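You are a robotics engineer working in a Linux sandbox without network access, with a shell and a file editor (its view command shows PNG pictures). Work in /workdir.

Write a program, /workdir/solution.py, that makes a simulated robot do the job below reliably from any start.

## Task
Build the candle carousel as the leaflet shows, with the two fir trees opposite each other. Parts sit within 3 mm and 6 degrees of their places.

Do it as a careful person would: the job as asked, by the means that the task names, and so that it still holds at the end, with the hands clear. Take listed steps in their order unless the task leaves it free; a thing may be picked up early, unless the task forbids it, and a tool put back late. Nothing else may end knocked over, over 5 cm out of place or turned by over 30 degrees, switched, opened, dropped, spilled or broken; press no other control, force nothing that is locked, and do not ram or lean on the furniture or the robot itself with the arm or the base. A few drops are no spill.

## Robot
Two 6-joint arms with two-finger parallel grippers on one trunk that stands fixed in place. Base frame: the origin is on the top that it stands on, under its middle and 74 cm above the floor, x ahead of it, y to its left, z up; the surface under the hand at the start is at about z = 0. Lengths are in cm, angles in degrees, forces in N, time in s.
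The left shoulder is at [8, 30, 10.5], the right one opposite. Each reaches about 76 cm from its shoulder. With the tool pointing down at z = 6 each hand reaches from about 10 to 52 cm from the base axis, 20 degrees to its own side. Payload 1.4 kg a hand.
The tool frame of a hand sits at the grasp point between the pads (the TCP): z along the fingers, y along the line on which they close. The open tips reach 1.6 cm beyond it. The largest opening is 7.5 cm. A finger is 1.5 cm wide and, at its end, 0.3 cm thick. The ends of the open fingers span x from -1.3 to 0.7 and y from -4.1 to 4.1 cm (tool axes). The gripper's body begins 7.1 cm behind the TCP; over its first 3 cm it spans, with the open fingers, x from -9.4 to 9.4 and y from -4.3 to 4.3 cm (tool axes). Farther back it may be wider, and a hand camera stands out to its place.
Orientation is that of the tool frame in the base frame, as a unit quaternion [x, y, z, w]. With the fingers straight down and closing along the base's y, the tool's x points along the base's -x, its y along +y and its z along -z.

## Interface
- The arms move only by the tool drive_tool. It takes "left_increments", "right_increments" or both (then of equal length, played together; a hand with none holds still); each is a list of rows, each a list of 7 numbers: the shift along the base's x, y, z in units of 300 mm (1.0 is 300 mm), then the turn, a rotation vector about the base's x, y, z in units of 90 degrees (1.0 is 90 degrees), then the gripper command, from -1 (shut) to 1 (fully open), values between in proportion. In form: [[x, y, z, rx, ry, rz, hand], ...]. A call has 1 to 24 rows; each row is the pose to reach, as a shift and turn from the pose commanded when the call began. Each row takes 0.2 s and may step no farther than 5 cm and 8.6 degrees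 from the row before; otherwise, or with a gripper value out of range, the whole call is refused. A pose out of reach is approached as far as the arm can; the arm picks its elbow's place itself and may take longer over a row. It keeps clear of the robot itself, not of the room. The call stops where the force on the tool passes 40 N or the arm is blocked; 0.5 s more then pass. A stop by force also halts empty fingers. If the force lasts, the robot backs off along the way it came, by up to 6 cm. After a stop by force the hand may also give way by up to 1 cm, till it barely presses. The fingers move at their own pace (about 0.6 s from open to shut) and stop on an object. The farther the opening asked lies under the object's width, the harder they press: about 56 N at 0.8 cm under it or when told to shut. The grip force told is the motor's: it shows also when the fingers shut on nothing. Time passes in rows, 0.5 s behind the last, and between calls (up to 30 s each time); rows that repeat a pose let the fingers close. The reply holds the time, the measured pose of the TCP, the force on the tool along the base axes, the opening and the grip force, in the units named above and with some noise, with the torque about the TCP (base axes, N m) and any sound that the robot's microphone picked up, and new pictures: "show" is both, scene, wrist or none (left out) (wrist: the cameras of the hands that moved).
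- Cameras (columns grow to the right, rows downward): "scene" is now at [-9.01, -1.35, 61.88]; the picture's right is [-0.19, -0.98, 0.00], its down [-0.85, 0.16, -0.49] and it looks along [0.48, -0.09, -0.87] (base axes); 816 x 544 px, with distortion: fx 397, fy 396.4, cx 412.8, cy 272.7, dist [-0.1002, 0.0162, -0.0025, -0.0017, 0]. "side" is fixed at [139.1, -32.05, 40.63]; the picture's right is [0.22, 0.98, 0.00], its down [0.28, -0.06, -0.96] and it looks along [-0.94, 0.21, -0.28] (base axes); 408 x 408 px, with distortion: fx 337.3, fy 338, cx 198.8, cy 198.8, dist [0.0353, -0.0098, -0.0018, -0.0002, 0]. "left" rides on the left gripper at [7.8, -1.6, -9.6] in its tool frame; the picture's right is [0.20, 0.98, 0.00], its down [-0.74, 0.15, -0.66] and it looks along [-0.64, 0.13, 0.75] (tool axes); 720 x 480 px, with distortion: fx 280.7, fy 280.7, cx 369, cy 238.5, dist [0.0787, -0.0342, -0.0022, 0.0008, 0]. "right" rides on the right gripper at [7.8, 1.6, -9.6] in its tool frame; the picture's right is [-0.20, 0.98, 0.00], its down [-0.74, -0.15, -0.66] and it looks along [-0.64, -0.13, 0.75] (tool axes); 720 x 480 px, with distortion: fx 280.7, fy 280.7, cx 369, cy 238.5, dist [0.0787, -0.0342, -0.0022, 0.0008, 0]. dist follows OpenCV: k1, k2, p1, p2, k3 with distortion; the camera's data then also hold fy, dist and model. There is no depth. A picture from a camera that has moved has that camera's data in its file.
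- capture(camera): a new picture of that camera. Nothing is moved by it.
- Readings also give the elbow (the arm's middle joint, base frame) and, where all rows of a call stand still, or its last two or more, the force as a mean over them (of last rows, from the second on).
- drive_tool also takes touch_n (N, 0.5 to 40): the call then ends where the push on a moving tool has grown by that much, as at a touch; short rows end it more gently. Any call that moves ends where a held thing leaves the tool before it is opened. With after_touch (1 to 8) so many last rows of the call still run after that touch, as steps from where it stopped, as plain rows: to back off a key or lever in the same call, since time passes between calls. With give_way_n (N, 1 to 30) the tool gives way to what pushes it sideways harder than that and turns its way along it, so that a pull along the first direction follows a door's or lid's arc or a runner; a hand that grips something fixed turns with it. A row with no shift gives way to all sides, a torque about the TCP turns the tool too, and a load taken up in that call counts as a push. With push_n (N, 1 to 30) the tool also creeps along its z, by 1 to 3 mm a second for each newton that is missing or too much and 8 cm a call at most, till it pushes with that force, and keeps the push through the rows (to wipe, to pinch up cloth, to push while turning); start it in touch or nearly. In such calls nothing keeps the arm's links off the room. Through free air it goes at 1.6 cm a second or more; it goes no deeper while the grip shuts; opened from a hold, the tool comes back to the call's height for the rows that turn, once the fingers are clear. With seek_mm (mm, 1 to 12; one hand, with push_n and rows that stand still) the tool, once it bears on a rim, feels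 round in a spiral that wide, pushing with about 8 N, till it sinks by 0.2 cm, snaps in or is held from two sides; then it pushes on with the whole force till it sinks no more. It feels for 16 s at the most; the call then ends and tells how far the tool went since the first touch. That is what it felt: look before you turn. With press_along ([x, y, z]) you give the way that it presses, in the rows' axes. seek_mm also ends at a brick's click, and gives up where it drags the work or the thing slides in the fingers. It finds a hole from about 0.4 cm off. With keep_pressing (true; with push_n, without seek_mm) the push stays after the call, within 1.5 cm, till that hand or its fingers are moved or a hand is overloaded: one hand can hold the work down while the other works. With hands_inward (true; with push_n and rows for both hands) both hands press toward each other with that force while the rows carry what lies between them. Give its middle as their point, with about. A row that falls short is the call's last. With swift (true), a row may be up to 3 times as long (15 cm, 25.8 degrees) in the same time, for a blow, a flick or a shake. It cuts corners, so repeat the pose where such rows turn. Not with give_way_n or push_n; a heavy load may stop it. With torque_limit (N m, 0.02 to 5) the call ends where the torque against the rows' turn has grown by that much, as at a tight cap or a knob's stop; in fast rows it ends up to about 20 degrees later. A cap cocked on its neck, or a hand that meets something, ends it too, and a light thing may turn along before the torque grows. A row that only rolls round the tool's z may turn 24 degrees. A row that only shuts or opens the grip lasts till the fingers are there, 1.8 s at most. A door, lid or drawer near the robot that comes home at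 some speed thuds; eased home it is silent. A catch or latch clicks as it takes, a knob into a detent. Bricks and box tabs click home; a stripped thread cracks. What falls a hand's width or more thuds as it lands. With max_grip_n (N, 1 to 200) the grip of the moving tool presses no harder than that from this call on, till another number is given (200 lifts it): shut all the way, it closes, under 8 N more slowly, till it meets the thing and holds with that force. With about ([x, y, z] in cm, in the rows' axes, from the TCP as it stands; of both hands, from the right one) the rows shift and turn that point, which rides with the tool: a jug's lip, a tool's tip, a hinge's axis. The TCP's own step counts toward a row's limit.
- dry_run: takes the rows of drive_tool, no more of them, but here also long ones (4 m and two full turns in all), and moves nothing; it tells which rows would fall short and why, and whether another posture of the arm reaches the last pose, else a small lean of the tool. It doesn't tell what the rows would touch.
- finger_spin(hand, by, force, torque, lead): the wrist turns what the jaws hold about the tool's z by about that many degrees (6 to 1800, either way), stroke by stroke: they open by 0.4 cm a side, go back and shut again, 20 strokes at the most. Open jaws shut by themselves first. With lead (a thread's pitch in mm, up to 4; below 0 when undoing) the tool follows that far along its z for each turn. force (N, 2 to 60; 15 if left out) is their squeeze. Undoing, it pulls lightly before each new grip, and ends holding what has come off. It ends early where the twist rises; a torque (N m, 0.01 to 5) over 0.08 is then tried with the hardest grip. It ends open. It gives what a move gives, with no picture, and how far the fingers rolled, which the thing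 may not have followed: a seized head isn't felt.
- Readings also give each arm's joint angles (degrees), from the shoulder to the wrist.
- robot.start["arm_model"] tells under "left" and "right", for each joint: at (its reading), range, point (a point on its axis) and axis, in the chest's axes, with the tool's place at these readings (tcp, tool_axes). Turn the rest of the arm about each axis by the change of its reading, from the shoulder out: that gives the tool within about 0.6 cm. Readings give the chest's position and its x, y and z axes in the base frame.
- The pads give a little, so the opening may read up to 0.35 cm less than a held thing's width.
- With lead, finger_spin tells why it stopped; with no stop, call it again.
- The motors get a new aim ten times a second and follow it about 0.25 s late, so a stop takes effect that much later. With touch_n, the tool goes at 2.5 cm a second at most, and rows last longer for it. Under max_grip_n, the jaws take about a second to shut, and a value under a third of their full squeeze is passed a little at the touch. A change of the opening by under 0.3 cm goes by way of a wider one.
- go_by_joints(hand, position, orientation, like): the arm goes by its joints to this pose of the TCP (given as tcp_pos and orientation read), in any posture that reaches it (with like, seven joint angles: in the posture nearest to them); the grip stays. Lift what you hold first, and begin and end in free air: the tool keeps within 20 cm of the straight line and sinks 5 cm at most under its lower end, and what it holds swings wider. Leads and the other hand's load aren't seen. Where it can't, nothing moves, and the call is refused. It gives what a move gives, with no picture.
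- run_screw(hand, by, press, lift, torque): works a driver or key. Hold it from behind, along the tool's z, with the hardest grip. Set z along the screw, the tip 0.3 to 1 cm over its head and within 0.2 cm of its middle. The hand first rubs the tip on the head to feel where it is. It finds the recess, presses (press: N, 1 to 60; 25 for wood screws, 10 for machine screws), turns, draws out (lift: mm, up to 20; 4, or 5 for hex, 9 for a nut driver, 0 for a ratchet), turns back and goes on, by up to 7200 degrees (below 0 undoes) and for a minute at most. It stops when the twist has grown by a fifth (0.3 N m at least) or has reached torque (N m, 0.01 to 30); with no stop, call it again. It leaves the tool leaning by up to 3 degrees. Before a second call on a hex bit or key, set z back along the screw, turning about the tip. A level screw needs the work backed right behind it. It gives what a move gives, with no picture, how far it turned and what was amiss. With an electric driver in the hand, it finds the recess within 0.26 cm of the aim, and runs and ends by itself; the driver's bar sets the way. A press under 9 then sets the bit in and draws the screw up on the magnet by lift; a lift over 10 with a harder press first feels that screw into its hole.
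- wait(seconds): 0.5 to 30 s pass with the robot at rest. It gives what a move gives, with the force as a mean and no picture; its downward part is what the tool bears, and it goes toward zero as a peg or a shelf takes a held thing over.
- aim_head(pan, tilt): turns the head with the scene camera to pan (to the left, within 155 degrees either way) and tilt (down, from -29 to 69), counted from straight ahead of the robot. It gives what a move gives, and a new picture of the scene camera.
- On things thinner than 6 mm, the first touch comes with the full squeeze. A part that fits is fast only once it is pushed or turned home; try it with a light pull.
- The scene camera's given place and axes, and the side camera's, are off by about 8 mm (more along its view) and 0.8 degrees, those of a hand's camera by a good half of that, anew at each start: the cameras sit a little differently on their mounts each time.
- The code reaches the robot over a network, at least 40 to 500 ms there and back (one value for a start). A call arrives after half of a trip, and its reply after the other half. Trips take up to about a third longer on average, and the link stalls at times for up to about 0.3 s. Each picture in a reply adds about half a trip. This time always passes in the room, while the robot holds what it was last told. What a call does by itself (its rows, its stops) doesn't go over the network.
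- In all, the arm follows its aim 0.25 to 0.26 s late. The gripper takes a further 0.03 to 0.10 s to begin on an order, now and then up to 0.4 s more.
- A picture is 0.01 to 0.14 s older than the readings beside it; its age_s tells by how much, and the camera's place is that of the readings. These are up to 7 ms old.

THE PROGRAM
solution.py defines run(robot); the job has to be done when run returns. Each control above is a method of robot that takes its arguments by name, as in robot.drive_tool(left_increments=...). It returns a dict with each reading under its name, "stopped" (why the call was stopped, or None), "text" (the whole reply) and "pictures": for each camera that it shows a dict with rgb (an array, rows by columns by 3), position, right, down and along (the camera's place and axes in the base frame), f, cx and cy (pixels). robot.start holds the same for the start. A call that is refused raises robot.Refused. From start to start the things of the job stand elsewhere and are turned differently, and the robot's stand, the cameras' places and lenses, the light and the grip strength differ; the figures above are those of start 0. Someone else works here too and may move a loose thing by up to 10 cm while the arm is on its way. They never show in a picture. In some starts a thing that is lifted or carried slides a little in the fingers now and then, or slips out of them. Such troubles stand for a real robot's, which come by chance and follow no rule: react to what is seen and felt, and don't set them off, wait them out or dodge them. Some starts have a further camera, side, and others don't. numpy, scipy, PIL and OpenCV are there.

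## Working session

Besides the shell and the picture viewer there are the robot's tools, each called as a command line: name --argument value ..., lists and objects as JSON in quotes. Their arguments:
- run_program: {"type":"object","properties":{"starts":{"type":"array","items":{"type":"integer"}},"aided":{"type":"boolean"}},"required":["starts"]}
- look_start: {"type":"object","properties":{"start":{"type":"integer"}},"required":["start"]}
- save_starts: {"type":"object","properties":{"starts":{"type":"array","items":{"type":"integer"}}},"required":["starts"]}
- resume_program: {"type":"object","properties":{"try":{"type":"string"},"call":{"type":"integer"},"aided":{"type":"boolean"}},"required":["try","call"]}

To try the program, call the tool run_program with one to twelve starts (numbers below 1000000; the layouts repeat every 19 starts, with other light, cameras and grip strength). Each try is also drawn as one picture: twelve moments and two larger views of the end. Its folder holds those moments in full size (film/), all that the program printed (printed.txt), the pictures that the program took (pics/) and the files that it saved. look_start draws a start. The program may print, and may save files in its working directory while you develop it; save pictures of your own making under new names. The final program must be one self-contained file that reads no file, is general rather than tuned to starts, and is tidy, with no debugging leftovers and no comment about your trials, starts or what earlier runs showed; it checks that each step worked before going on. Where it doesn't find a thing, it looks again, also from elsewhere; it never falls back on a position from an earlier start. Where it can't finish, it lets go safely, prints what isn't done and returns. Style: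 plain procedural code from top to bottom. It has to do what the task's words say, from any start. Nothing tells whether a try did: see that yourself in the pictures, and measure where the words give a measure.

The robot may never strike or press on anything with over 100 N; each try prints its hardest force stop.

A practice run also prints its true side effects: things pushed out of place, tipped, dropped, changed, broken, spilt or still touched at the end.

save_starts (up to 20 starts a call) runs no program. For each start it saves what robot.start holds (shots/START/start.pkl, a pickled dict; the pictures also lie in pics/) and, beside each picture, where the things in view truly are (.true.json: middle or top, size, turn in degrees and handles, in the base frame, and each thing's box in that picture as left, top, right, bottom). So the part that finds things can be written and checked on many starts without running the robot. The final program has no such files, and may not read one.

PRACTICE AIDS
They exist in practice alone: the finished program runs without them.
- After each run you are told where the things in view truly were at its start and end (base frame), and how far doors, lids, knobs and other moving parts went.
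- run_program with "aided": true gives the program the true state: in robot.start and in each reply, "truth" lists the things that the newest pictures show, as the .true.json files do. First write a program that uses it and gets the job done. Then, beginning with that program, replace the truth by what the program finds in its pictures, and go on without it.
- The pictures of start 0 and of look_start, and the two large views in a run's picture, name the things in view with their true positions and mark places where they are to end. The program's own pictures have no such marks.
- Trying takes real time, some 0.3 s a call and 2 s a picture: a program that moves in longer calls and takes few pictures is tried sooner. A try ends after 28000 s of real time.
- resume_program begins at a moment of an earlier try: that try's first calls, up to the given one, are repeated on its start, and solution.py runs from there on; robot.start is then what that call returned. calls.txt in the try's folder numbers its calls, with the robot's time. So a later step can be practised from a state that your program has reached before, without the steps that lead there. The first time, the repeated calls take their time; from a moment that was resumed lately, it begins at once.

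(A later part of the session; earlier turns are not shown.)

```bash
cd /workdir; cat src/a_geom.py src/b_parts.py
```

```text
from types import SimpleNamespace

import cv2
import numpy as np
from scipy.spatial import ConvexHull
from scipy.spatial.distance import cdist
from scipy.spatial.transform import Rotation

UP = np.array([0.0, 0.0, 1.0])


class Record(SimpleNamespace):
    """A bundle of named values that equals only itself."""
    __eq__, __ne__, __hash__ = object.__eq__, object.__ne__, object.__hash__


# ---------------------------------------------------------------- poses

def pose(place=(0, 0, 0), rotation=np.eye(3)):
    T = np.eye(4)
    T[:3, :3], T[:3, 3] = rotation, place
    return T


def turned(vector):
    """Rotation matrix of a rotation vector in radians."""
    return cv2.Rodrigues(np.array(vector, float))[0]


def turn_of(rotation):
    return Rotation.from_matrix(rotation[:3, :3]).as_rotvec()


def about_z(degrees, place=(0, 0, 0)):
    return pose(place, turned(UP * np.radians(degrees)))


def inverse(T):
    return pose(-T[:3, :3].T @ T[:3, 3], T[:3, :3].T)


def apply(T, points):
    return np.asarray(points, float) @ T[:3, :3].T + T[:3, 3]


def length(v):
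    return np.sqrt((np.asarray(v) ** 2).sum(-1))


def unit(v):
    return v / (length(v)[..., None] + 1e-12)


def bearing(v):
    return np.degrees(np.arctan2(v[1], v[0]))


def wrap(degrees, period=360):
    return (degrees + period / 2) % period - period / 2


def lean(T):
    """Angle in degrees between a pose's z axis and the vertical."""
    return np.degrees(np.arccos(np.clip(T[2, 2], -1, 1)))


# ---------------------------------------------------------------- shapes

UNKNOWN, FELT, TREE, WALNUT, PINE, OAK, BRASS, RED, WHITE, STEEL, BLACK, HOLE = range(12)


def lathe(stuff, profile, at=(0, 0)):
    """A turned surface. The profile runs outward, up and inward in (radius, height);
    a third entry changes the material from that point on."""
    bands = []
    for a, b in zip(profile, profile[1:]):
        stuff = a[2] if len(a) > 2 else stuff
        bands.append([*at, a[0], a[1], b[0], b[1], stuff])
    bands = np.array(bands, float)
    run = unit(bands[:, 4:6] - bands[:, 2:4])
    out = np.c_[run[:, 1], -run[:, 0]]
    corner_out = unit(np.r_[out[:1], out] + np.r_[out, out[-1:]])
    rings = [[*at, p[0], p[1], *n] for p, n in zip(profile, corner_out) if p[0] > 0]
    return dict(bands=bands, rings=np.array(rings))


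def block(stuff, corners):
    """The convex solid round these corners."""
    corners = np.array(corners, float)
    hull = ConvexHull(corners)
    lines = []
    for i, triangle in enumerate(hull.simplices):
        for k, j in enumerate(hull.neighbors[i]):
            n, m = hull.equations[i, :3], hull.equations[j, :3]
            if i < j and n @ m < 0.9999:
                a, b = sorted(np.delete(triangle, k))
                lines.append((a, b, np.r_[corners[a], corners[b], unit(n + m)]))
    planes = hull.equations[np.unique(hull.equations.round(4) + 0.0, axis=0, return_index=True)[1]]
    return dict(blocks=[(planes, stuff)], lines=np.array([line[2] for line in sorted(lines, key=lambda l: l[:2])]))


def box(stuff, xs, ys, zs, T=np.eye(4)):
    return block(stuff, apply(T, [(x, y, z) for x in xs for y in ys for z in zs]))


def shape(*pieces):
    s = Record(blocks=[b for p in pieces for b in p.get("blocks", [])])
    for key, width in (("bands", 7), ("rings", 6), ("lines", 9)):
        setattr(s, key, np.vstack([p.get(key, np.zeros((0, width))) for p in pieces]))
    reach = s.rings[:, 2:3] * [1, 1, 0]
    ends = np.vstack([s.rings[:, [0, 1, 3]] + reach, s.rings[:, [0, 1, 3]] - reach,
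                      s.bands[:, [0, 1, 5]], s.lines[:, :3], s.lines[:, 3:6]])
    s.low, s.high = ends.min(0), ends.max(0)
    return s


def node(name, form=None, parent=None, T=np.eye(4)):
    """A thing or a camera, with its pose T in the frame of whatever carries it."""
    return Record(name=name, form=form, parent=parent, T=T.copy())


def world(n):
    return n.T if n.parent is None else world(n.parent) @ n.T


def place(n):
    return world(n)[:3, 3]


def rides_on(n, carrier):
    return n is not None and (n is carrier or rides_on(n.parent, carrier))


def attach(n, parent, T=None):
    """Hang n on another carrier, at the world pose T (by default where it is)."""
    T = world(n) if T is None else T
    n.parent, n.T = parent, T if parent is None else inverse(world(parent)) @ T


def hit_bands(bands, eye, rays):
    """Distance along every ray to every band of a turned surface."""
    x, y, r0, z0, r1, z1 = bands[:, :6].T
    ex, ey, dx, dy, dz = eye[0] - x, eye[1] - y, rays[:, :1], rays[:, 1:2], rays[:, 2:]
    flat = np.abs(z1 - z0) < 1e-3
    slope = (r1 - r0) / np.where(flat, 1, z1 - z0)
    radius = r0 + slope * (eye[2] - z0)
    a = dx * dx + dy * dy - (slope * dz) ** 2
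    b = ex * dx + ey * dy - radius * slope * dz
    with np.errstate(invalid="ignore", divide="ignore"):
        root = np.sqrt(b * b - a * (ex * ex + ey * ey - radius * radius))
        t = np.where(flat, (z0 - eye[2]) / dz, (-b - np.sign(z1 - z0) * root) / a)
        along = np.where(flat, (np.hypot(ex + t * dx, ey + t * dy) - r0) / (r1 - r0),
                         (eye[2] + t * dz - z0) / (z1 - z0))
        return np.where((t > 0) & (along >= 0) & (along <= 1), t, np.inf)


def cast(things, eye, rays):
    """What the rays from eye meet first: distance, material, surface normal and index of the thing."""
    far, stuff = np.full(len(rays), np.inf), np.zeros(len(rays), int)
    normal, owner = np.zeros((len(rays), 3)), np.full(len(rays), -1)
    for index, thing in enumerate(things):
        T, form = world(thing), thing.form
        e, d = apply(inverse(T), eye), rays @ T[:3, :3] + 1e-12
        a, b = (form.low - 0.01 - e) / d, (form.high + 0.01 - e) / d
        ids = np.flatnonzero(np.maximum(np.minimum(a, b).max(1), 0) < np.maximum(a, b).min(1))
        if not len(ids):
            continue
        d, hits = d[ids], []
        if len(form.bands):
            t = hit_bands(form.bands, e, d)
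            band, t = form.bands[t.argmin(1)], t.min(1)
            out = unit(e[:2] + np.minimum(t, 1e3)[:, None] * d[:, :2] - band[:, :2])
            hits.append((t, band[:, 6], unit(np.c_[out * (band[:, 5:6] - band[:, 3:4]), band[:, 2] - band[:, 4]])))
        for planes, material in form.blocks:
            speed = d @ planes[:, :3].T
            t = -(planes[:, :3] @ e + planes[:, 3]) / np.where(speed == 0, 1e-12, speed)
            enter, leave = np.where(speed < 0, t, -np.inf), np.where(speed >= 0, t, np.inf).min(1)
            t = enter.max(1)
            hits.append((np.where((t > 0) & (t < leave), t, np.inf), np.full(len(t), material),
                         planes[enter.argmax(1), :3]))
        for t, material, n in hits:
            won = t < far[ids]
            k = ids[won]
            far[k], stuff[k], normal[k], owner[k] = t[won], material[won], n[won] @ T[:3, :3].T, index
    return far, stuff, normal, owner


def spread(counts):
    """For curves with so many samples each: every sample's curve and its share of the way along."""
    curve = np.repeat(np.arange(len(counts)), counts)
    return curve, (np.arange(len(curve)) - (np.cumsum(counts) - counts)[curve] + 0.5) / counts[curve]


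def outline(form, eye, step):
    """Samples of a shape's creases and silhouette as seen from eye: points, tangents, outward normals."""
    x, y, r0, z0, r1, z1 = form.bands[:, :6].T
    out = unit(np.c_[z1 - z0, r0 - r1])
    cosine = (out[:, 0] * r0 + out[:, 1] * (z0 - eye[2])) / (out[:, 0] * np.hypot(eye[0] - x, eye[1] - y) + 1e-9)
    lines = [form.lines]
    for side in (-1, 1):
        angle = np.arctan2(eye[1] - y, eye[0] - x) + side * np.arccos(np.clip(cosine, -1, 1))
        c, s = np.cos(angle), np.sin(angle)
        lines.append(np.c_[x + r0 * c, y + r0 * s, z0, x + r1 * c, y + r1 * s, z1,
                           out[:, 0] * c, out[:, 0] * s, out[:, 1]][(np.abs(cosine) < 1) & (out[:, 0] > 0)])
    lines = np.vstack(lines)
    way = lines[:, 3:6] - lines[:, :3]
    i, share = spread(np.round(length(way) / step).astype(int))
    j, angle = spread(np.round(2 * np.pi * form.rings[:, 2] / step).astype(int))
    ring, c, s = form.rings[j].T, np.cos(2 * np.pi * angle), np.sin(2 * np.pi * angle)
    return (np.r_[lines[i, :3] + share[:, None] * way[i], np.c_[ring[0] + ring[2] * c, ring[1] + ring[2] * s, ring[3]]],
            np.r_[unit(way)[i], np.c_[-s, c, 0 * c]],
            np.r_[lines[i, 6:], np.c_[ring[4] * c, ring[4] * s, ring[5]]])


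def distance_to(thing, points):
    """How far the points lie outside a thing, whose holes count as filled."""
    form, p = thing.form, apply(inverse(world(thing)), points)
    x, y, r0, z0, r1, z1 = form.bands[:, :6].T
    beside = np.hypot(p[:, :1] - x, p[:, 1:2] - y) - np.maximum(r0, r1)
    beyond = np.maximum(np.minimum(z0, z1) - p[:, 2:], p[:, 2:] - np.maximum(z0, z1))
    apart = [np.where((beside > 0) & (beyond > 0), np.hypot(beside, beyond), np.maximum(beside, beyond))]
    apart += [(p @ planes[:, :3].T + planes[:, 3]).max(1, keepdims=True) for planes, _ in form.blocks]
    return np.hstack(apart).min(1)


# ---------------------------------------------------------------- the parts, each with its origin under its middle

def circle(radius, bearings):
    return [(radius * np.cos(a), radius * np.sin(a)) for a in np.radians(bearings)]


def dome(radius, height, middle, start=-90, count=7):
    return [(round(radius * np.cos(a), 3), middle + height * np.sin(a)) for a in np.radians(np.linspace(start, 90, count))]


MAT_TOP = 0.7
BASE_TOP = 2.38
CUPS = circle(7.58, [45, 135, 225, 315])
SOCKETS = circle(6.79, [0, 180])
DISC_TOP = 2.48
PEGS = circle(3.1, [45, 135, 225, 315])
HUB_TOP = 2.54
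PILLAR_HALF = [(0, 0), (0.49, 0), (0.49, 1.2), (0.9, 1.2), (0.9, 1.79), (0.66, 2.27), (0.87, 2.79), (0.69, 3.33)]
BLADE = [(3.18, 0.92), (7.89, 2.32), (9.12, 1.7), (9.71, 0), (9.12, -1.7), (7.89, -2.32), (3.18, -0.92)]

FORMS = dict(
    mat=shape(box(FELT, (-37.74, 37.74), (-16.28, 16.28), (-0.1, 0)), box(OAK, (-37.74, 37.74), (-16.28, 16.28), (-MAT_TOP, -0.1))),
    base=shape(
        lathe(WALNUT, [(0, 0.69), (9.44, 0.69), (9.6, 0.96), (9.6, 1.62), (9.36, BASE_TOP), (0, BASE_TOP)]),
        lathe(BRASS, [(0.87, BASE_TOP), (0.87, 4.09), (0.5, 4.09), (0.33, 3.89, HOLE), (0.33, 2.5), (0, 2.5)]),
        *[lathe(BRASS, [(1.48, 2.56), (1.02, 2.56), (1.02, 3.83), (0.93, 3.83), (0.72, 3.66, HOLE), (0.72, 2.5), (0, 2.5)], at) for at in CUPS],
        *[lathe(WALNUT, [(1.13, BASE_TOP), (1.13, 3.75), (0.52, 3.75, HOLE), (0.52, 2.5), (0, 2.5)], at) for at in SOCKETS]),
    turntable=shape(
        lathe(STEEL, [(0, 0), (0.31, 0), (0.31, 1.99, WHITE), (4.7, 1.99), (4.7, DISC_TOP), (0.75, DISC_TOP, PINE),
                      (0.75, 9.14), (0.31, 9.73, STEEL), (0.31, 17.1), (0, 17.1)]),
        *[lathe(PINE, [(0.28, DISC_TOP), (0.28, 3.2), (0, 3.2)], at) for at in PEGS]),
    tree=shape(lathe(PINE, [(0, 0), (1.08, 0), (1.08, 1.09, TREE), (1.22, 1.09), (0.72, 2.57), (1.01, 2.57),
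                            (0.47, 3.92), (0.79, 3.92), (0, 5.6)])),
    snowman=shape(lathe(PINE, [(0, 0), (1.08, 0), (1.08, 1.09), (0.3, 1.09)]),
                  lathe(WHITE, dome(1.19, 1.46, 1.84)), lathe(WHITE, dome(0.87, 0.94, 3.51)),
                  lathe(BLACK, [(0, 4.27), (0.85, 4.27), (0.85, 4.39), (0.56, 4.39), (0.56, 5.3), (0, 5.3)])),
    toadstool=shape(lathe(WHITE, [(0, 0), (1.09, 0), (1.09, 0.94), (0.75, 1.49), (0.75, 2.75), (1.28, 2.75)]),
                    lathe(RED, dome(1.28, 1.45, 2.75, 0, 5))),
    candle=shape(lathe(RED, [(0, 0), (0.7, 0), (0.7, 6.36), (0.1, 7.07), (0, 7.07)])),
    pillar=shape(lathe(PINE, PILLAR_HALF + [(0.76, 6.95)] + [(r, 13.9 - z) for r, z in PILLAR_HALF[::-1]])),
    crossbar=shape(box(WALNUT, (-8.4, 8.4), (-1.2, 1.2), (0, 1.2)),
                   *[lathe(HOLE, [(r, 1.205), (0, 1.205)], (x, 0)) for x, r in ((-6.8, 0.53), (0, 0.35), (6.8, 0.53))]),
    hub=shape(lathe(WALNUT, [(0, 0), (3.1, 0), (3.1, HUB_TOP), (0.79, HUB_TOP), (0.79, 4.31), (0.37, 4.9), (0, 4.9)]),
              *[box(HOLE, (1.94, 2.56), (-0.31, 0.31), (2, HUB_TOP + 0.005), about_z(a)) for a in range(0, 360, 60)]),
    vane=shape(box(PINE, (-0.47, 3.69), (-0.58, 0.58), (0.94, 2.07)), box(PINE, (-0.28, 0.28), (-0.28, 0.28), (0, 0.94)),
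               block(PINE, apply(pose((0, 0, 1.55), turned([np.radians(28.8), 0, 0])),
                                 [(x, y, z) for x, y in BLADE for z in (-0.03, 0.03)]))),
    stand=shape(lathe(OAK, [(2.35, 0), (2.35, 1.5), (0, 1.5)])),
    candle_ring=shape(lathe(OAK, [(1.29, 0), (1.29, 1.15), (0.81, 1.15), (0.81, 0.01)])),
    pillar_ring=shape(lathe(OAK, [(1.29, 0), (1.29, 1.35), (0.6, 1.35)])),
    rack=shape(box(OAK, (-1.12, 2.97), (-9.02, 9.02), (0, 1.38))),
)
FORMS["mat"].coarse = 50


# ---------------------------------------------------------------- the gripper, in the tool frame

# Sections through a finger: height z, its far and near edge in x, its thickness.
FINGER = [(1.6, -0.63, 0.59, 0.25), (-1.2, -2.76, 0.59, 0.76), (-3.6, -4.6, 0.59, 1.76), (-4.8, -9.4, 0.59, 2.4), (-6.4, -9.4, 0.59, 2.4)]


def finger_form(side):
    """A finger whose pad lies in the plane y = 0. Only the edges near its tip are there to be matched."""
    sections = [np.array([(far, 0, z), (near, 0, z), (near, side * thick, z), (far, side * thick, z)]) for z, far, near, thick in FINGER]
    form = shape(*[block(BLACK, np.r_[a, b]) for a, b in zip(sections, sections[1:])])
    outward = unit(np.array([(-1.0, -side, 0), (1, -side, 0), (1, side, 0), (-1, side, 0)]))
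    tip = sections[0]
    form.lines = np.array([np.r_[sections[i][k], sections[i + 1][k], outward[k]] for i in (0, 1) for k in range(4) if i == 0 or k == 2]
                          + [np.r_[tip[k - 1], tip[k], UP] for k in range(4)])
    return form


PALM = shape(box(BLACK, (-9.4, 0.6), (-4.6, 4.6), (-8.6, -5.4)), lathe(BLACK, [(0, -28), (3.2, -28), (3.2, -8.6), (0, -8.6)], (-4.5, 0)))


def row_of_balls(a, b, radius):
    ends = np.array([[*a, np.ravel(radius)[0]], [*b, np.ravel(radius)[-1]]], float)
    return np.linspace(*ends, 2 + int(length(ends[1, :3] - ends[0, :3]) / max(ends[:, 3].mean(), 0.4)))


def finger_balls():
    """Balls (x, y, z, radius) along the rim of a finger with its pad at y = 0."""
    rows = []
    for (z0, far0, near0, thick0), (z1, far1, near1, thick1) in zip(FINGER, FINGER[1:]):
        r0, r1 = thick0 / 2, thick1 / 2
        for x0, x1 in ((far0 + r0, far1 + r1), (near0 - r0, near1 - r1), ((far0 + near0) / 2, (far1 + near1) / 2)):
            rows.append(row_of_balls((x0, r0, z0 - r0), (x1, r1, z1 - r1), (r0, r1)))
    return np.vstack(rows)


FINGER_BALLS = finger_balls()
PALM_BALLS = np.vstack([row_of_balls((x, -3.4, -7.5), (x, 3.4, -7.5), 1.3) for x in (-8.3, -5.8, -3.2, -0.7)]
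                       + [row_of_balls((-4.5, 0, -10), (-4.5, 0, -18), 3.1)])
```

```bash
cd /workdir; cat src/c_vision.py src/e_look.py
```

```text
# ---------------------------------------------------------------- pictures

# Typical colours of each material; any brightness and any blend of two neighbours counts.
COLOURS = {
    FELT: [(62, 122, 96), (85, 128, 108)],
    TREE: [(35, 95, 45), (50, 105, 62)],
    WALNUT: [(150, 78, 45), (160, 100, 72), (185, 140, 128)],
    PINE: [(170, 140, 90), (245, 225, 190)],
    OAK: [(135, 90, 50), (180, 140, 100)],
    BRASS: [(120, 60, 14), (150, 120, 35), (255, 240, 130)],
    RED: [(150, 25, 25), (165, 55, 55)],
    WHITE: [(195, 200, 210), (200, 198, 195)],
    STEEL: [(120, 125, 132), (130, 120, 112)],
    BLACK: [(40, 42, 46), (42, 40, 38)],
    HOLE: [(45, 22, 10), (20, 18, 16)],
}
BRIGHTNESS = {WHITE: (70, 255), PINE: (55, 255), BLACK: (0, 80), HOLE: (0, 65)}


def colour_table():
    """How well every colour, in steps of 8, fits every material (0 to 1)."""
    rgb = np.mgrid[4:256:8, 4:256:8, 4:256:8].reshape(3, -1).T.astype(float)
    table = np.ones((HOLE + 1, len(rgb)), np.float32)
    for stuff, colours in COLOURS.items():
        blends = unit(np.vstack([np.linspace(a, b, 6) for a, b in zip(colours, colours[1:])]))
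        off = np.sqrt(np.maximum((rgb ** 2).sum(1) - (rgb @ blends.T).max(1) ** 2, 0)) / (length(rgb) + 50)
        low, high = BRIGHTNESS.get(stuff, (12, 255))
        beyond = np.maximum(0, np.maximum(low - rgb.mean(1), rgb.mean(1) - high))
        table[stuff] = np.exp(-0.5 * (off / 0.06) ** 2 - 0.5 * (beyond / 18) ** 2)
    return table


COLOUR_FIT = colour_table()


def colour_code(rgb):
    c = np.clip(rgb, 0, 255).astype(np.int32) >> 3
    return c[..., 0] * 1024 + c[..., 1] * 32 + c[..., 2]


def camera_pose(picture):
    axes = np.array([picture["right"], picture["down"], picture["along"]]).T
    return pose(picture["position"], Rotation.from_matrix(axes).as_matrix())


def view_of(picture, camera):
    """A picture made ready for measuring; camera is the node that took it."""
    return Record(
        camera=camera, rgb=cv2.GaussianBlur(np.asarray(picture["rgb"], np.float32), (0, 0), 0.7),
        focal=np.array([picture["f"], picture.get("fy", picture["f"])]),
        centre=np.array([picture["cx"], picture["cy"]]), dist=np.array(picture.get("dist", np.zeros(5)), float))


def project(view, points):
    """Pixels of world points; those behind or far beside the camera land far outside."""
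    p = apply(inverse(world(view.camera)), points)
    x, y = p[..., 0] / np.maximum(p[..., 2], 1e-3), p[..., 1] / np.maximum(p[..., 2], 1e-3)
    k1, k2, p1, p2, k3 = view.dist
    rr = np.minimum(x * x + y * y, 2.8)
    gain = 1 + rr * (k1 + rr * (k2 + rr * k3))
    uv = np.stack([x * gain + 2 * p1 * x * y + p2 * (rr + 2 * x * x),
                   y * gain + p1 * (rr + 2 * y * y) + 2 * p2 * x * y], -1)
    return np.where((rr < 2.8)[..., None], uv * view.focal + view.centre, -1e4)


def in_picture(view, pixels, border=3):
    return ((pixels > border) & (pixels < np.array(view.rgb.shape[1::-1]) - 1 - border)).all(-1)


def colours_at(view, pixels):
    return cv2.remap(view.rgb, pixels.astype(np.float32), None, cv2.INTER_LINEAR, borderMode=cv2.BORDER_REPLICATE)


# ---------------------------------------------------------------- fitting shapes to edges

def expected_edges(view, targets, things, spacing=4.0):
    """The edges of the targets that the view should show, with the material on either side."""
    eye, rows = place(view.camera), []
    for index, thing in enumerate(targets):
        T, form = world(thing), thing.form
        e = apply(inverse(T), eye)
        distance = max(length(e - np.clip(e, form.low, form.high)) + 3, getattr(form, "coarse", 0))
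        p, t, n = outline(form, e, spacing * distance / view.focal[0])
        rows.append(np.c_[apply(T, p), t @ T[:3, :3].T, n @ T[:3, :3].T, p, np.full(len(p), index), np.arange(len(p))])
    rows = np.vstack(rows)
    rows = rows[in_picture(view, project(view, rows[:, :3]))]
    lifted = rows[:, :3] + 0.02 * rows[:, 6:9] - eye
    rows = rows[cast(things, eye, unit(lifted))[0] > length(lifted) - 0.1]
    sight = rows[:, :3] - eye
    across = np.cross(unit(sight), rows[:, 3:6])
    aside = unit(across) * 1.5 / view.focal[0]
    (far0, stuff0, normal0, _), (far1, stuff1, normal1, _) = (
        cast(things, eye, unit(unit(sight) + side * aside)) for side in (-1, 1))
    apart = np.abs(np.minimum(far0, 1e3) - np.minimum(far1, 1e3)) > 0.8
    weight = np.where(stuff0 != stuff1, 1.0, 0.5 * (apart | ((normal0 * normal1).sum(1) < 0.6)))
    keep = (weight > 0) & (length(across) > 0.3) & (stuff0 + stuff1 > 0)
    rows, across = rows[keep], unit(across[keep])
    pixels = project(view, rows[:, :3])
    along = unit(project(view, rows[:, :3] + 0.01 * rows[:, 3:6]) - pixels)
    normal = np.c_[-along[:, 1], along[:, 0]]
    normal *= np.sign(((project(view, rows[:, :3] + 0.01 * across) - pixels) * normal).sum(1))[:, None]
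    return Record(view=view, targets=targets, local=rows[:, 9:12], owner=rows[:, 12].astype(int),
                           serial=rows[:, 13].astype(int), pixels=pixels, normal=normal,
                           weight=weight[keep], sides=(stuff0[keep], stuff1[keep]))


def score_edges(edges, reach):
    """For every expected edge, how much the picture looks like it at each offset along its normal."""
    step = 0.5 if reach <= 6 else 1.0
    one, two = int(1 / step), int(2 / step)
    offsets = np.arange(-reach - 2, reach + 2 + step / 2, step)
    edges.offsets = offsets[two:-two]
    if not len(edges.pixels):
        edges.score = np.zeros((0, len(edges.offsets)))
        return
    line = edges.pixels[:, None] + offsets[:, None] * edges.normal[:, None]
    along = edges.normal[:, None, ::-1] * [1.2, -1.2]
    rgb = sum(colours_at(edges.view, line + k * along) for k in (-1, 0, 1)) / 3
    jump = rgb[:, two + one:len(offsets) - one] - rgb[:, one:-two - one]
    grey = jump.mean(2)
    edges.slope = np.sqrt(grey ** 2 + 2 * ((jump - grey[..., None]) ** 2).sum(2))
    contrast = edges.slope / (rgb[:, two:-two].mean(2) + 30)
    code = colour_code(rgb)
    fits = [0.15 + 0.85 * COLOUR_FIT[stuff[:, None], part]
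            for stuff, part in zip(edges.sides, (code[:, :-2 * two], code[:, 2 * two:]))]
    edges.score = contrast ** 2 / (contrast ** 2 + 0.15 ** 2) * fits[0] * fits[1] * in_picture(edges.view, line[:, two:-two], 1)


def edge_points(edges):
    poses = np.array([world(thing) for thing in edges.targets])[edges.owner]
    return np.einsum("nij,nj->ni", poses[:, :3, :3], edges.local) + poses[:, :3, 3]


def freedom(n, shift=0.0, turn=0.0, frame=np.eye(4)):
    """How far the node may be off (cm and degrees, one number or one per axis of a frame fixed in it)."""
    sigma = np.r_[np.ones(3) * shift, np.radians(np.ones(3) * turn)]
    return Record(node=n, frame=frame, basis=np.diag(sigma)[:, sigma > 0], used=np.zeros((sigma > 0).sum()))


def edge_motion(edges, freedoms):
    """Each edge's present offset along its normal, and how the freedoms change it."""
    points = edge_points(edges)
    pixels = project(edges.view, points)
    slope = np.stack([((project(edges.view, points + d) - pixels) * edges.normal).sum(1) for d in np.eye(3) * 1e-3], 1) / 1e-3
    columns = []
    for free in freedoms:
        T = world(free.node) @ free.frame
        sign = np.array([rides_on(t, free.node) for t in edges.targets])[edges.owner] * 1.0
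        sign -= rides_on(edges.view.camera, free.node)
        columns.append(sign[:, None] * np.c_[slope @ T[:3, :3], np.cross(points - T[:3, 3], slope) @ T[:3, :3]] @ free.basis)
    return ((pixels - edges.pixels) * edges.normal).sum(1), np.hstack(columns)


def shift_nodes(freedoms, change):
    for free in freedoms:
        part, change = change[:len(free.used)], change[len(free.used):]
        twist = free.basis @ part
        T = free.node.T @ free.frame @ pose(twist[:3], turned(twist[3:])) @ inverse(free.frame)
        free.node.T = pose(T[:3, 3], turned(turn_of(T)))
        free.used = free.used + part


def edge_peaks(edges):
    """Offsets and scores of the local maxima of contrast along each normal."""
    left, middle, right = edges.slope[:, :-2], edges.slope[:, 1:-1], edges.slope[:, 2:]
    peak = (middle >= left) & (middle > right)
    fraction = np.where(peak, 0.5 * (right - left) / np.maximum(2 * middle - left - right, 1e-6), 0)
    return edges.offsets[1:-1] + fraction * (edges.offsets[1] - edges.offsets[0]), peak * edges.score[:, 1:-1]


def match_edges(edges, now, width):
    """Softly pair every expected edge with the picture's edges: its miss and the weight of that."""
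    if not len(now):
        return now, now
    offset, score = edge_peaks(edges)
    miss = offset - now[:, None]
    chance = score * np.exp(-0.5 * (miss / width) ** 2)
    total = chance.sum(1)
    return (chance * miss).sum(1) / (total + 1e-9), edges.weight * total / (total + 0.25)


def search(all_edges, free, reach, tries=1000):
    """Try many poses within the freedom, ever closer round the best, and go to the best."""
    for edges in all_edges:
        score_edges(edges, reach)
    now, motion = (np.concatenate(part) for part in zip(*(edge_motion(e, [free]) for e in all_edges)))
    score = np.vstack([e.score * e.weight[:, None] for e in all_edges]).astype(np.float32)
    stride = 1 + len(now) // 400
    score, now, motion = score[::stride], now[::stride], motion[::stride]
    offsets, rng = all_edges[0].offsets, np.random.default_rng(0)
    step = offsets[1] - offsets[0]
    gains, axes = np.linalg.eigh(motion.T @ motion / len(now))
    gains = np.sqrt(np.maximum(gains, 1e-9))
    best, radius = np.zeros((1, len(free.used))), reach / 2
    while radius > 0.6:
        jitter = rng.normal(size=(tries, len(free.used))) * np.minimum(1.2, radius / gains) @ axes.T
        trials = np.r_[best, best[np.arange(tries) % len(best)] + jitter]
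        soft = cv2.GaussianBlur(score, (0, 1), max(0.7, radius / 5) / step)
        soft = np.pad(soft - soft.mean(1, keepdims=True), ((0, 0), (1, 1)))
        index = np.clip(np.rint((now + trials @ motion.T - offsets[0]) / step) + 1, 0, len(offsets) + 1).astype(int)
        merit = soft[np.arange(len(now)), index].sum(1) - 0.25 * ((trials + free.used) ** 2).sum(1)
        best, radius = trials[np.argsort(-merit)[:12]], radius * 0.55
    shift_nodes([free], best[0])


def search_widely(views, targets, things, free):
    """Search as far as a freedom reaches: a camera's by all that it sees, a thing's by its own edges."""
    riders = [t for t in targets if rides_on(t, free.node)]
    own = [view for view in views if rides_on(view.camera, free.node)]
    views, targets = (own, [t for t in targets if t not in riders]) if own else (views, riders)
    reach = 180
    while targets and reach >= 12:
        all_edges = [expected_edges(view, targets, things) for view in views]
        motion = np.concatenate([length(edge_motion(edges, [free])[1]) for edges in all_edges])
        reach = min(reach // 3, int(3 * np.percentile(motion, 95))) if len(motion) > 5 else 0
        if reach >= 4:
            search(all_edges, free, reach)


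def fit(views, targets, things, freedoms):
    """Move the free nodes till the targets' edges lie on the pictures' edges: first each in turn, then all
    together. Returns the edges, each with how well it was found."""
    for free in freedoms:
        search_widely(views, targets, things, free)
    for widths in ((2.5, 2.0, 1.5, 1.2), (1.2, 1.0, 0.8, 0.8, 0.8)):
        all_edges = [expected_edges(view, targets, things) for view in views]
        for edges in all_edges:
            score_edges(edges, 6 if widths[0] > 2 else 4)
        for width in widths:
            used = np.concatenate([free.used for free in freedoms])
            H, g = np.eye(len(used)), -used
            for edges in all_edges:
                now, motion = edge_motion(edges, freedoms)
                edges.miss, edges.found = match_edges(edges, now, width)
                H, g = H + motion.T * edges.found @ motion, g + motion.T @ (edges.found * edges.miss)
            shift_nodes(freedoms, np.linalg.solve(H, g))
    # Neighbouring edge points share their errors, so together they tell less than their number suggests.
    doubt = np.linalg.inv(np.eye(len(H)) + (H - np.eye(len(H))) / 4)
    for free in freedoms:
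        count = len(free.used)
        free.doubt, doubt = doubt[:count, :count], doubt[count:, count:]
    return all_edges


def support(all_edges, thing):
    """The share of a thing's expected edges that were found, and how many were expected."""
    found = expected = 0.0
    for edges in all_edges:
        mine = np.array([target is thing for target in edges.targets])[edges.owner]
        found, expected = found + edges.found[mine].sum(), expected + edges.weight[mine].sum()
    return found / max(expected, 1e-9), expected


# ---------------------------------------------------------------- looking

def hand_view(job, arm):
    return view_of(job.robot.capture(camera=arm.side)["pictures"][arm.side], arm.camera)


def solids(job):
    """Everything that may hide something in a picture."""
    return job.things + [part for arm in job.arms for part in [arm.hand] + arm.fingers]


def find_camera(arm, view):
    """Find where the hand's camera sits, from the fingers in its picture."""
    edges = fit([view], arm.fingers, arm.fingers + [arm.hand], [freedom(arm.camera, 0.45, 0.35)])
    return min(support(edges, finger)[0] for finger in arm.fingers) > 0.5


def look(job, arms, freedoms=(), views=None):
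    """Take pictures with these hands, and fit the hands' poses and the freedoms to them."""
    views = views or [hand_view(job, arm) for arm in arms]
    hands = [hand_freedom(arm) for arm in arms]
    targets = [t for t in job.things if t.form is FORMS["mat"] or min(length(place(t) - place(v.camera)) for v in views) < 45]
    edges = fit(views, targets, solids(job), hands + list(freedoms))
    for arm, free, seen in zip(arms, hands, edges):
        if seen.found.sum() > max(60, 0.3 * seen.weight.sum()):
            basis = np.kron(np.eye(2), arm.hand.T[:3, :3]) @ free.basis
            learn_errors(arm, basis @ free.doubt @ basis.T)
        arm.hand.T = true_pose(arm, arm.q)
    return edges
```

```bash
cd /workdir; cat src/d_arm.py
```

```text
# ---------------------------------------------------------------- an arm and its errors

JOINTS = [0, 1, 3, 4, 5, 6]
OPEN = 7.5
STRAIGHT_ELBOW = 18
# Degrees by which each joint trails its command, and the play of the first, which its reading does not show.
FRICTION = np.array([0.24, 0.38, 0.25, 0.25, 0.25, 0.18])
PLAY = np.array([0.13, 0, 0, 0, 0, 0])
# About how far (cm) a degree of each joint moves the hand.
LEVERS = np.array([0.8, 0.8, 0.7, 0.4, 0.3, 0.2])

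# What may be amiss: joint zeros (degrees), sag under load (degrees per N m), the arm's stand (cm), the tool (cm, degrees).
ERROR_SIZES = np.array([2.0] * 6 + [0.4] * 4 + [0.8, 0.8, 0.3] + [0.12] * 3 + [0.4] * 3)
LEFT_OVER = np.r_[[0.08] * 3, np.radians([0.15] * 3)]


class Trouble(Exception):
    """A step that did not work."""


def read_pose(reply, side):
    return pose(reply[side + "_tcp_pos"], Rotation.from_quat(reply[side + "_orientation"]).as_matrix())


def make_arm(start, side):
    model, chest = start["arm_model"][side], pose(start["chest position"], np.array(start["chest axes"]).T)
    read = read_pose(start, side)
    arm = Record(
        side=side, zero=np.array(model["at"])[JOINTS], limits=np.array(model["range"])[JOINTS],
        points=apply(chest, np.array(model["point"])[JOINTS]), axes=unit(np.array(model["axis"])[JOINTS]) @ chest[:3, :3].T,
        tool=chest @ pose(model["tcp"], Rotation.from_matrix(np.array(model["tool_axes"]).T).as_matrix()),
        errors=np.zeros(len(ERROR_SIZES)), doubt=np.eye(len(ERROR_SIZES)), sightings=[], last_miss=np.zeros(6),
        command=read, lag=np.zeros(6), opening=OPEN, load=None, hand=node(side + " hand", PALM, None, read))
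    arm.camera = node(side + " camera", None, arm.hand, inverse(read) @ camera_pose(start["pictures"][side]))
    arm.fingers = [node(side + " finger", finger_form(sign), arm.hand) for sign in (1, -1)]
    arm.q = arm.home = arm.seen_at = arm.zero
    return arm


def twist_between(A, B):
    """The shift and the turn (base axes) that take pose A to pose B."""
    return np.r_[B[:3, 3] - A[:3, 3], cv2.Rodrigues(B[:3, :3] @ A[:3, :3].T)[0].ravel()]


def twisted(T, twist):
    return pose(T[:3, 3] + twist[:3], turned(twist[3:]) @ T[:3, :3])


def chain(arm, q):
    """For these joint angles: the tool's pose, a point on each joint's axis, and the axes."""
    T, points, axes = np.eye(4), [], []
    for point, axis, angle in zip(arm.points, arm.axes, np.radians(q - arm.zero)):
        points.append(T[:3, :3] @ point + T[:3, 3])
        axes.append(T[:3, :3] @ axis)
        R = turned(axis * angle)
        T = T @ pose(point - R @ point, R)
    return T @ arm.tool, np.array(points), np.array(axes)


def jacobian(T, points, axes):
    return np.radians(np.c_[np.cross(axes, T[:3, 3] - points), axes].T)


def weight_torques(arm, q):
    """Roughly the torque (N m) that the arm's own weight puts on its four middle joints."""
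    T, points, axes = chain(arm, q)
    centres = np.array([points[1:3].mean(0), points[2:4].mean(0), points[4], points[5], T[:3, 3] - 10 * T[:3, 2]])
    levers = np.einsum("jkx,jx->jk", np.cross(centres - points[1:5, None], -UP), axes[1:5])
    return np.triu(np.ones((4, 5))) * levers @ [1.3, 1.0, 0.45, 0.4, 0.7] * 0.0981


def modelled_pose(arm, q, torques):
    """Where the tool is by the errors learnt so far, and how that changes with each of them."""
    e = arm.errors * ERROR_SIZES
    T, points, axes = chain(arm, q + e[:6] + np.r_[0, e[6:10] * torques, 0])
    J, R = jacobian(T, points, axes), T[:3, :3]
    T = pose(e[10:13]) @ T @ pose(e[13:16], turned(np.radians(e[16:])))
    return T, np.c_[J, J[:, 1:5] * torques, np.eye(6)[:, :3], np.kron(np.diag([1, np.radians(1)]), R)] * ERROR_SIZES


def nearness(arm, q):
    return np.exp(-0.5 * (length(q - arm.seen_at) / 25) ** 2)


def true_pose(arm, q):
    """The best guess of the tool's pose; near the posture of the last look, that look counts in full."""
    return twisted(modelled_pose(arm, q, weight_torques(arm, q))[0], arm.last_miss * nearness(arm, q))


def learn_errors(arm, measuring_doubt):
    """Take the hand's node, just set by a picture, as a sighting and fit the arm's errors to all sightings."""
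    arm.sightings.append((arm.q, weight_torques(arm, arm.q), arm.hand.T.copy(),
                          np.linalg.inv(measuring_doubt + np.diag(LEFT_OVER ** 2))))
    for _ in range(2):
        H, g = np.eye(len(arm.errors)), -arm.errors
        for q, torques, seen, weight in arm.sightings:
            T, X = modelled_pose(arm, q, torques)
            miss = twist_between(T, seen)
            weight = weight / (1 + (miss @ weight @ miss) / 30 * (len(arm.sightings) > 4))
            H, g = H + X.T @ weight @ X, g + X.T @ weight @ miss
        arm.doubt = np.linalg.inv(H)
        arm.errors = arm.errors + arm.doubt @ g
    arm.seen_at = arm.q
    arm.last_miss = twist_between(modelled_pose(arm, arm.q, weight_torques(arm, arm.q))[0], arm.hand.T)


def hand_freedom(arm, slack=1.0):
    """How far the hand may be from where it is thought to be."""
    X = modelled_pose(arm, arm.q, weight_torques(arm, arm.q))[1]
    local = np.kron(np.eye(2), arm.hand.T[:3, :3].T)
    free = freedom(arm.hand, 1, 1)
    free.basis = slack * np.linalg.cholesky(local @ (X @ arm.doubt @ X.T + np.diag(2 * LEFT_OVER) ** 2) @ local.T)
    return free


def solve_joints(arm, T, q, truly=True):
    """Joint angles near q that bring the tool to T (truly, or as it is read), or None if there are none."""
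    scale = np.array([1, 1, 1, 20, 20, 20])
    low, high = (arm.limits + truly * np.array([2, -2])).T
    low[2] = STRAIGHT_ELBOW if truly else low[2]
    for _ in range(40):
        links = chain(arm, q)
        miss = twist_between(true_pose(arm, q) if truly else links[0], T) * scale
        if length(miss) < 0.003:
            return q
        J = jacobian(*links) * scale[:, None]
        step = J.T @ np.linalg.solve(J @ J.T + 1e-4 * np.eye(6), miss)
        q, before = np.clip(q + step * min(1, 20 / np.abs(step).max()), low, high), q
        if length(q - before) < 1e-3:
            break
    return None


def joints_for(arm, T):
    """The arm's everyday posture for the true tool pose T, or None."""
    q = arm.home.copy()
    q[0] += wrap(bearing(T[:3, 3] - arm.points[0]) - bearing(arm.tool[:3, 3] - arm.points[0])) * arm.axes[0, 2]
    q[3] -= 30
    return solve_joints(arm, T, q)


def raised(T, height):
    return pose(UP * height) @ T


def backed(T, distance):
    return T @ pose((0, 0, -distance))


def tool_pose(at, heading, pitch):
    """Fingers down and closing across the heading, then raised toward it by pitch."""
    return about_z(heading, at) @ pose(rotation=turned([0, -np.radians(pitch), 0]) @ np.diag([-1.0, 1, -1]))


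def take_reading(job, reply):
    job.reply = reply
    for arm in job.arms:
        rough = np.array(reply[arm.side + "_joint angles"])[JOINTS]
        exact = solve_joints(arm, read_pose(reply, arm.side), rough, truly=False)
        read = rough if exact is None else exact
        arm.q = np.clip(arm.q, read - PLAY, read + PLAY)
        arm.gap = reply[arm.side + "_finger_gap"]
        arm.hand.T = true_pose(arm, arm.q)
        for finger, sign in zip(arm.fingers, (1, -1)):
            finger.T = pose((0, sign * arm.gap / 2, 0))


# ---------------------------------------------------------------- keeping clear

def moved_balls(T, balls):
    return np.c_[apply(T, balls[:, :3]), balls[:, 3]]


def hand_balls(arm, gap, load=None):
    """Balls that stand for the gripper, its camera and a load (form and pose), in the tool frame."""
    lens = arm.camera.T[:3, 3] * [0, 1, 0] + [8.5, 0, -10.45]
    finger = FINGER_BALLS + [0, gap / 2, 0, 0]
    parts = [finger, finger * [1, -1, 1, 1], PALM_BALLS, row_of_balls((-2, 0, -11.5), lens, 0.8), [[*lens, 1.3]]]
    if load:
        points = apply(load[1], outline(load[0], np.array([100.0, 100, 5]), 0.9)[0])
        parts.append(np.c_[points, np.zeros(len(points))])
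    return np.vstack(parts)


def arm_balls(arm, q, in_hand):
    """Balls round the whole arm in the posture q: first the hand's, last the upper arm's."""
    e = arm.errors * ERROR_SIZES
    _, points, axes = chain(arm, q + e[:6])
    _, shoulder, elbow, wrist, yoke, _ = points + e[10:13]
    forearm = elbow + 6 * unit(np.cross(wrist - elbow, axes[2]))
    motor = yoke + axes[4] * np.sign((yoke - wrist) @ axes[4]) * 4
    return np.vstack([moved_balls(true_pose(arm, q), in_hand), [[*motor, 4.2]], row_of_balls(wrist, forearm, 3.5),
                      row_of_balls(forearm, elbow, 4.2), row_of_balls(elbow, shoulder, 3.6)])


def held(arm):
    return arm.load and (arm.load.form, arm.load.T)


def obstacles(job, arm, but=()):
    """The things that this arm has to keep clear of, and the balls of the other arm."""
    other = job.arms[arm is job.arms[0]]
    things = [t for t in job.things + job.fixtures if t not in but and not any(t is a.load for a in job.arms)]
    return things, arm_balls(other, other.q, hand_balls(other, other.gap, held(other)))


def clearance(balls, around):
    """The least distance of the balls from the table and the obstacles; 3 cm stands for plenty."""
    things, others = around
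    least = min(3.0, (balls[:, 2] - balls[:, 3]).min())
    for thing in things:
        p = apply(inverse(world(thing)), balls[:, :3])
        close = length(p - np.clip(p, thing.form.low, thing.form.high)) - balls[:, 3] < max(least, 0)
        if close.any():
            least = min(least, (distance_to(thing, balls[close, :3]) - balls[close, 3]).min())
    return min(least, (cdist(balls[:, :3], others[:, :3]) - balls[:, 3:] - others[:, 3]).min() - 1.5)


def room_in(arm, q, in_hand, around):
    """The arm's clearance in this posture; the hand also has to keep off its own shoulder."""
    balls = arm_balls(arm, q, in_hand)
    hand, own = balls[:len(in_hand)], np.r_[balls[-5:, :3], [balls[-1, :3] - 5 * UP]]
    return min(clearance(balls, around), 2 * ((cdist(hand[:, :3], own) - hand[:, 3:]).min() - 5.5))


def joint_line(corners, step):
    return [corners[0]] + [q for a, b in zip(corners, corners[1:])
                           for q in np.linspace(a, b, 1 + int(np.ceil(length((b - a) * LEVERS) / step)))[1:]]


def plan_path(job, arm, goal, gap):
    """Corners of a clear way through the joints to the goal: straight, over the top, or else found at random."""
    around, in_hand, start = obstacles(job, arm), hand_balls(arm, max(gap, arm.gap), held(arm)), arm.q
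    room = lambda q: room_in(arm, q, in_hand, around)
    apart = lambda a, b: length((b - a) * LEVERS)
    ends = [(start, room(start) - 0.15), (goal, room(goal) - 0.15)]
    margin = 1.5 if len(arm.sightings) > 3 else 2.9

    def clear(*corners):
        line = joint_line(corners, 1.0)[1:]
        return all(room(q) >= min([margin] + [least + 0.12 * apart(q, end) for end, least in ends]) for q in line[3::6] + line)

    def above(q):
        found = [solve_joints(arm, raised(true_pose(arm, q), height), q) for height in (3, 7)]
        return [q] + [p for p in found if p is not None] + [q - [0, rise, 0, 0, 0, 0] for rise in (6, 14)]

    def within_limits(q):
        return np.clip(q, arm.limits[:, 0] + 2, arm.limits[:, 1] - 2)

    ways = [[start, within_limits(a), within_limits(b), goal] for a in above(start) for b in above(goal)]
    for way in sorted(ways, key=lambda way: sum(map(apart, way, way[1:]))):
        if clear(*way):
            return way
    trees, rng = ([[start]], [[goal]]), np.random.default_rng(0)
    for turn in range(1500):
        tree, facing = trees[turn % 2], trees[1 - turn % 2]
        target = within_limits(start + rng.uniform() * (goal - start) + rng.normal(size=6) * [20, 25, 25, 25, 15, 15] - [0, 10, 0, 0, 0, 0])
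        way = min(tree, key=lambda way: apart(way[-1], target))
        q = way[-1] + (target - way[-1]) * min(1, rng.uniform(3, 15) / apart(way[-1], target))
        if clear(way[-1], q):
            tree.append(way + [q])
            rest = min(facing, key=lambda way: apart(way[-1], q))
            if clear(q, rest[-1]):
                way, short = (tree[-1] + rest[::-1])[::-1 if turn % 2 else 1], [start]
                while len(way) > 1:
                    way = way[next((k for k in range(len(way) - 1, 1, -1) if clear(way[0], way[k])), 1):]
                    short.append(way[0])
                return short
    raise Trouble(f"no clear way for the {arm.side} arm")


# ---------------------------------------------------------------- moving

def play(job, arm, poses, **options):
    """Send the tool through these poses, given as they are read. Tells why it stopped short, if it did."""
    for first in range(0, len(poses), 24):
        part = poses[first:first + 24]
        grip = 2 * arm.opening / OPEN - 1
        rows = [[*map(float, twist_between(arm.command, T) / np.repeat([30, np.pi / 2], 3)), float(grip)] for T in part]
        reply = job.robot.drive_tool(**{arm.side + "_increments": rows}, show="none", **options)
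        take_reading(job, reply)
        arm.command = part[-1]
        if reply["stopped"] or "out of reach" in reply["text"]:
            arm.command, arm.lag = read_pose(reply, arm.side), np.zeros(6)
            return reply["stopped"] or "out of reach"
    return None


def pose_line(A, B, step):
    twist = twist_between(A, B)
    count = int(np.ceil(max(length(twist[:3]) / step, length(twist[3:]) / np.radians(min(7, 4 * step)), 1e-9)))
    return [twisted(A, twist * k / count) for k in range(1, count + 1)]


def travel(job, arm, T, opening=None):
    """Take the hand to the true pose T by a clear way."""
    goal = joints_for(arm, T)
    if goal is None:
        raise Trouble(f"out of the {arm.side} arm's reach")
    arm.opening = arm.opening if opening is None else opening
    poses = []
    for q in joint_line(plan_path(job, arm, goal, arm.opening), 3.0)[1:]:
        poses += pose_line((poses or [arm.command])[-1], chain(arm, q)[0], 3.5)
    arm.lag = np.zeros(6)
    stop = play(job, arm, poses + poses[-1:])
    if stop:
        raise Trouble(f"the {arm.side} arm was stopped: {stop}")


def follow(job, arm, poses):
    """Move the hand through these true poses; each joint is told a little more, to get over its friction."""
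    q, lead, read = arm.q, np.zeros(6), []
    for T in poses:
        q, before = solve_joints(arm, T, q), q
        if q is None:
            raise Trouble(f"out of the {arm.side} arm's reach")
        lead = np.clip(lead + (q - before) / 0.15, -1, 1)
        read += pose_line((read or [arm.command])[-1], chain(arm, q + arm.lag + lead * FRICTION)[0], 3.5)
    stop = play(job, arm, read)
    if stop:
        raise Trouble(f"the {arm.side} arm was stopped: {stop}")
    return q - arm.q


def slide(job, arm, T, step=0.8):
    return follow(job, arm, pose_line(arm.hand.T, T, step))


def settle(job, arm, T, within=0.05, tries=3):
    """Bring the hand to T through free air, and correct till its readings say that it is there."""
    for _ in range(tries):
        arm.lag = np.clip(arm.lag + 0.35 * slide(job, arm, T), -0.8, 0.8)
        miss = twist_between(arm.hand.T, T)
        if length(miss[:2]) < within and abs(miss[2]) < 2 * within and length(miss[3:]) < 0.15 * within:
            break


def set_fingers(job, arm, opening, **options):
    arm.opening = opening
    play(job, arm, [arm.command] * 3, **options)
```

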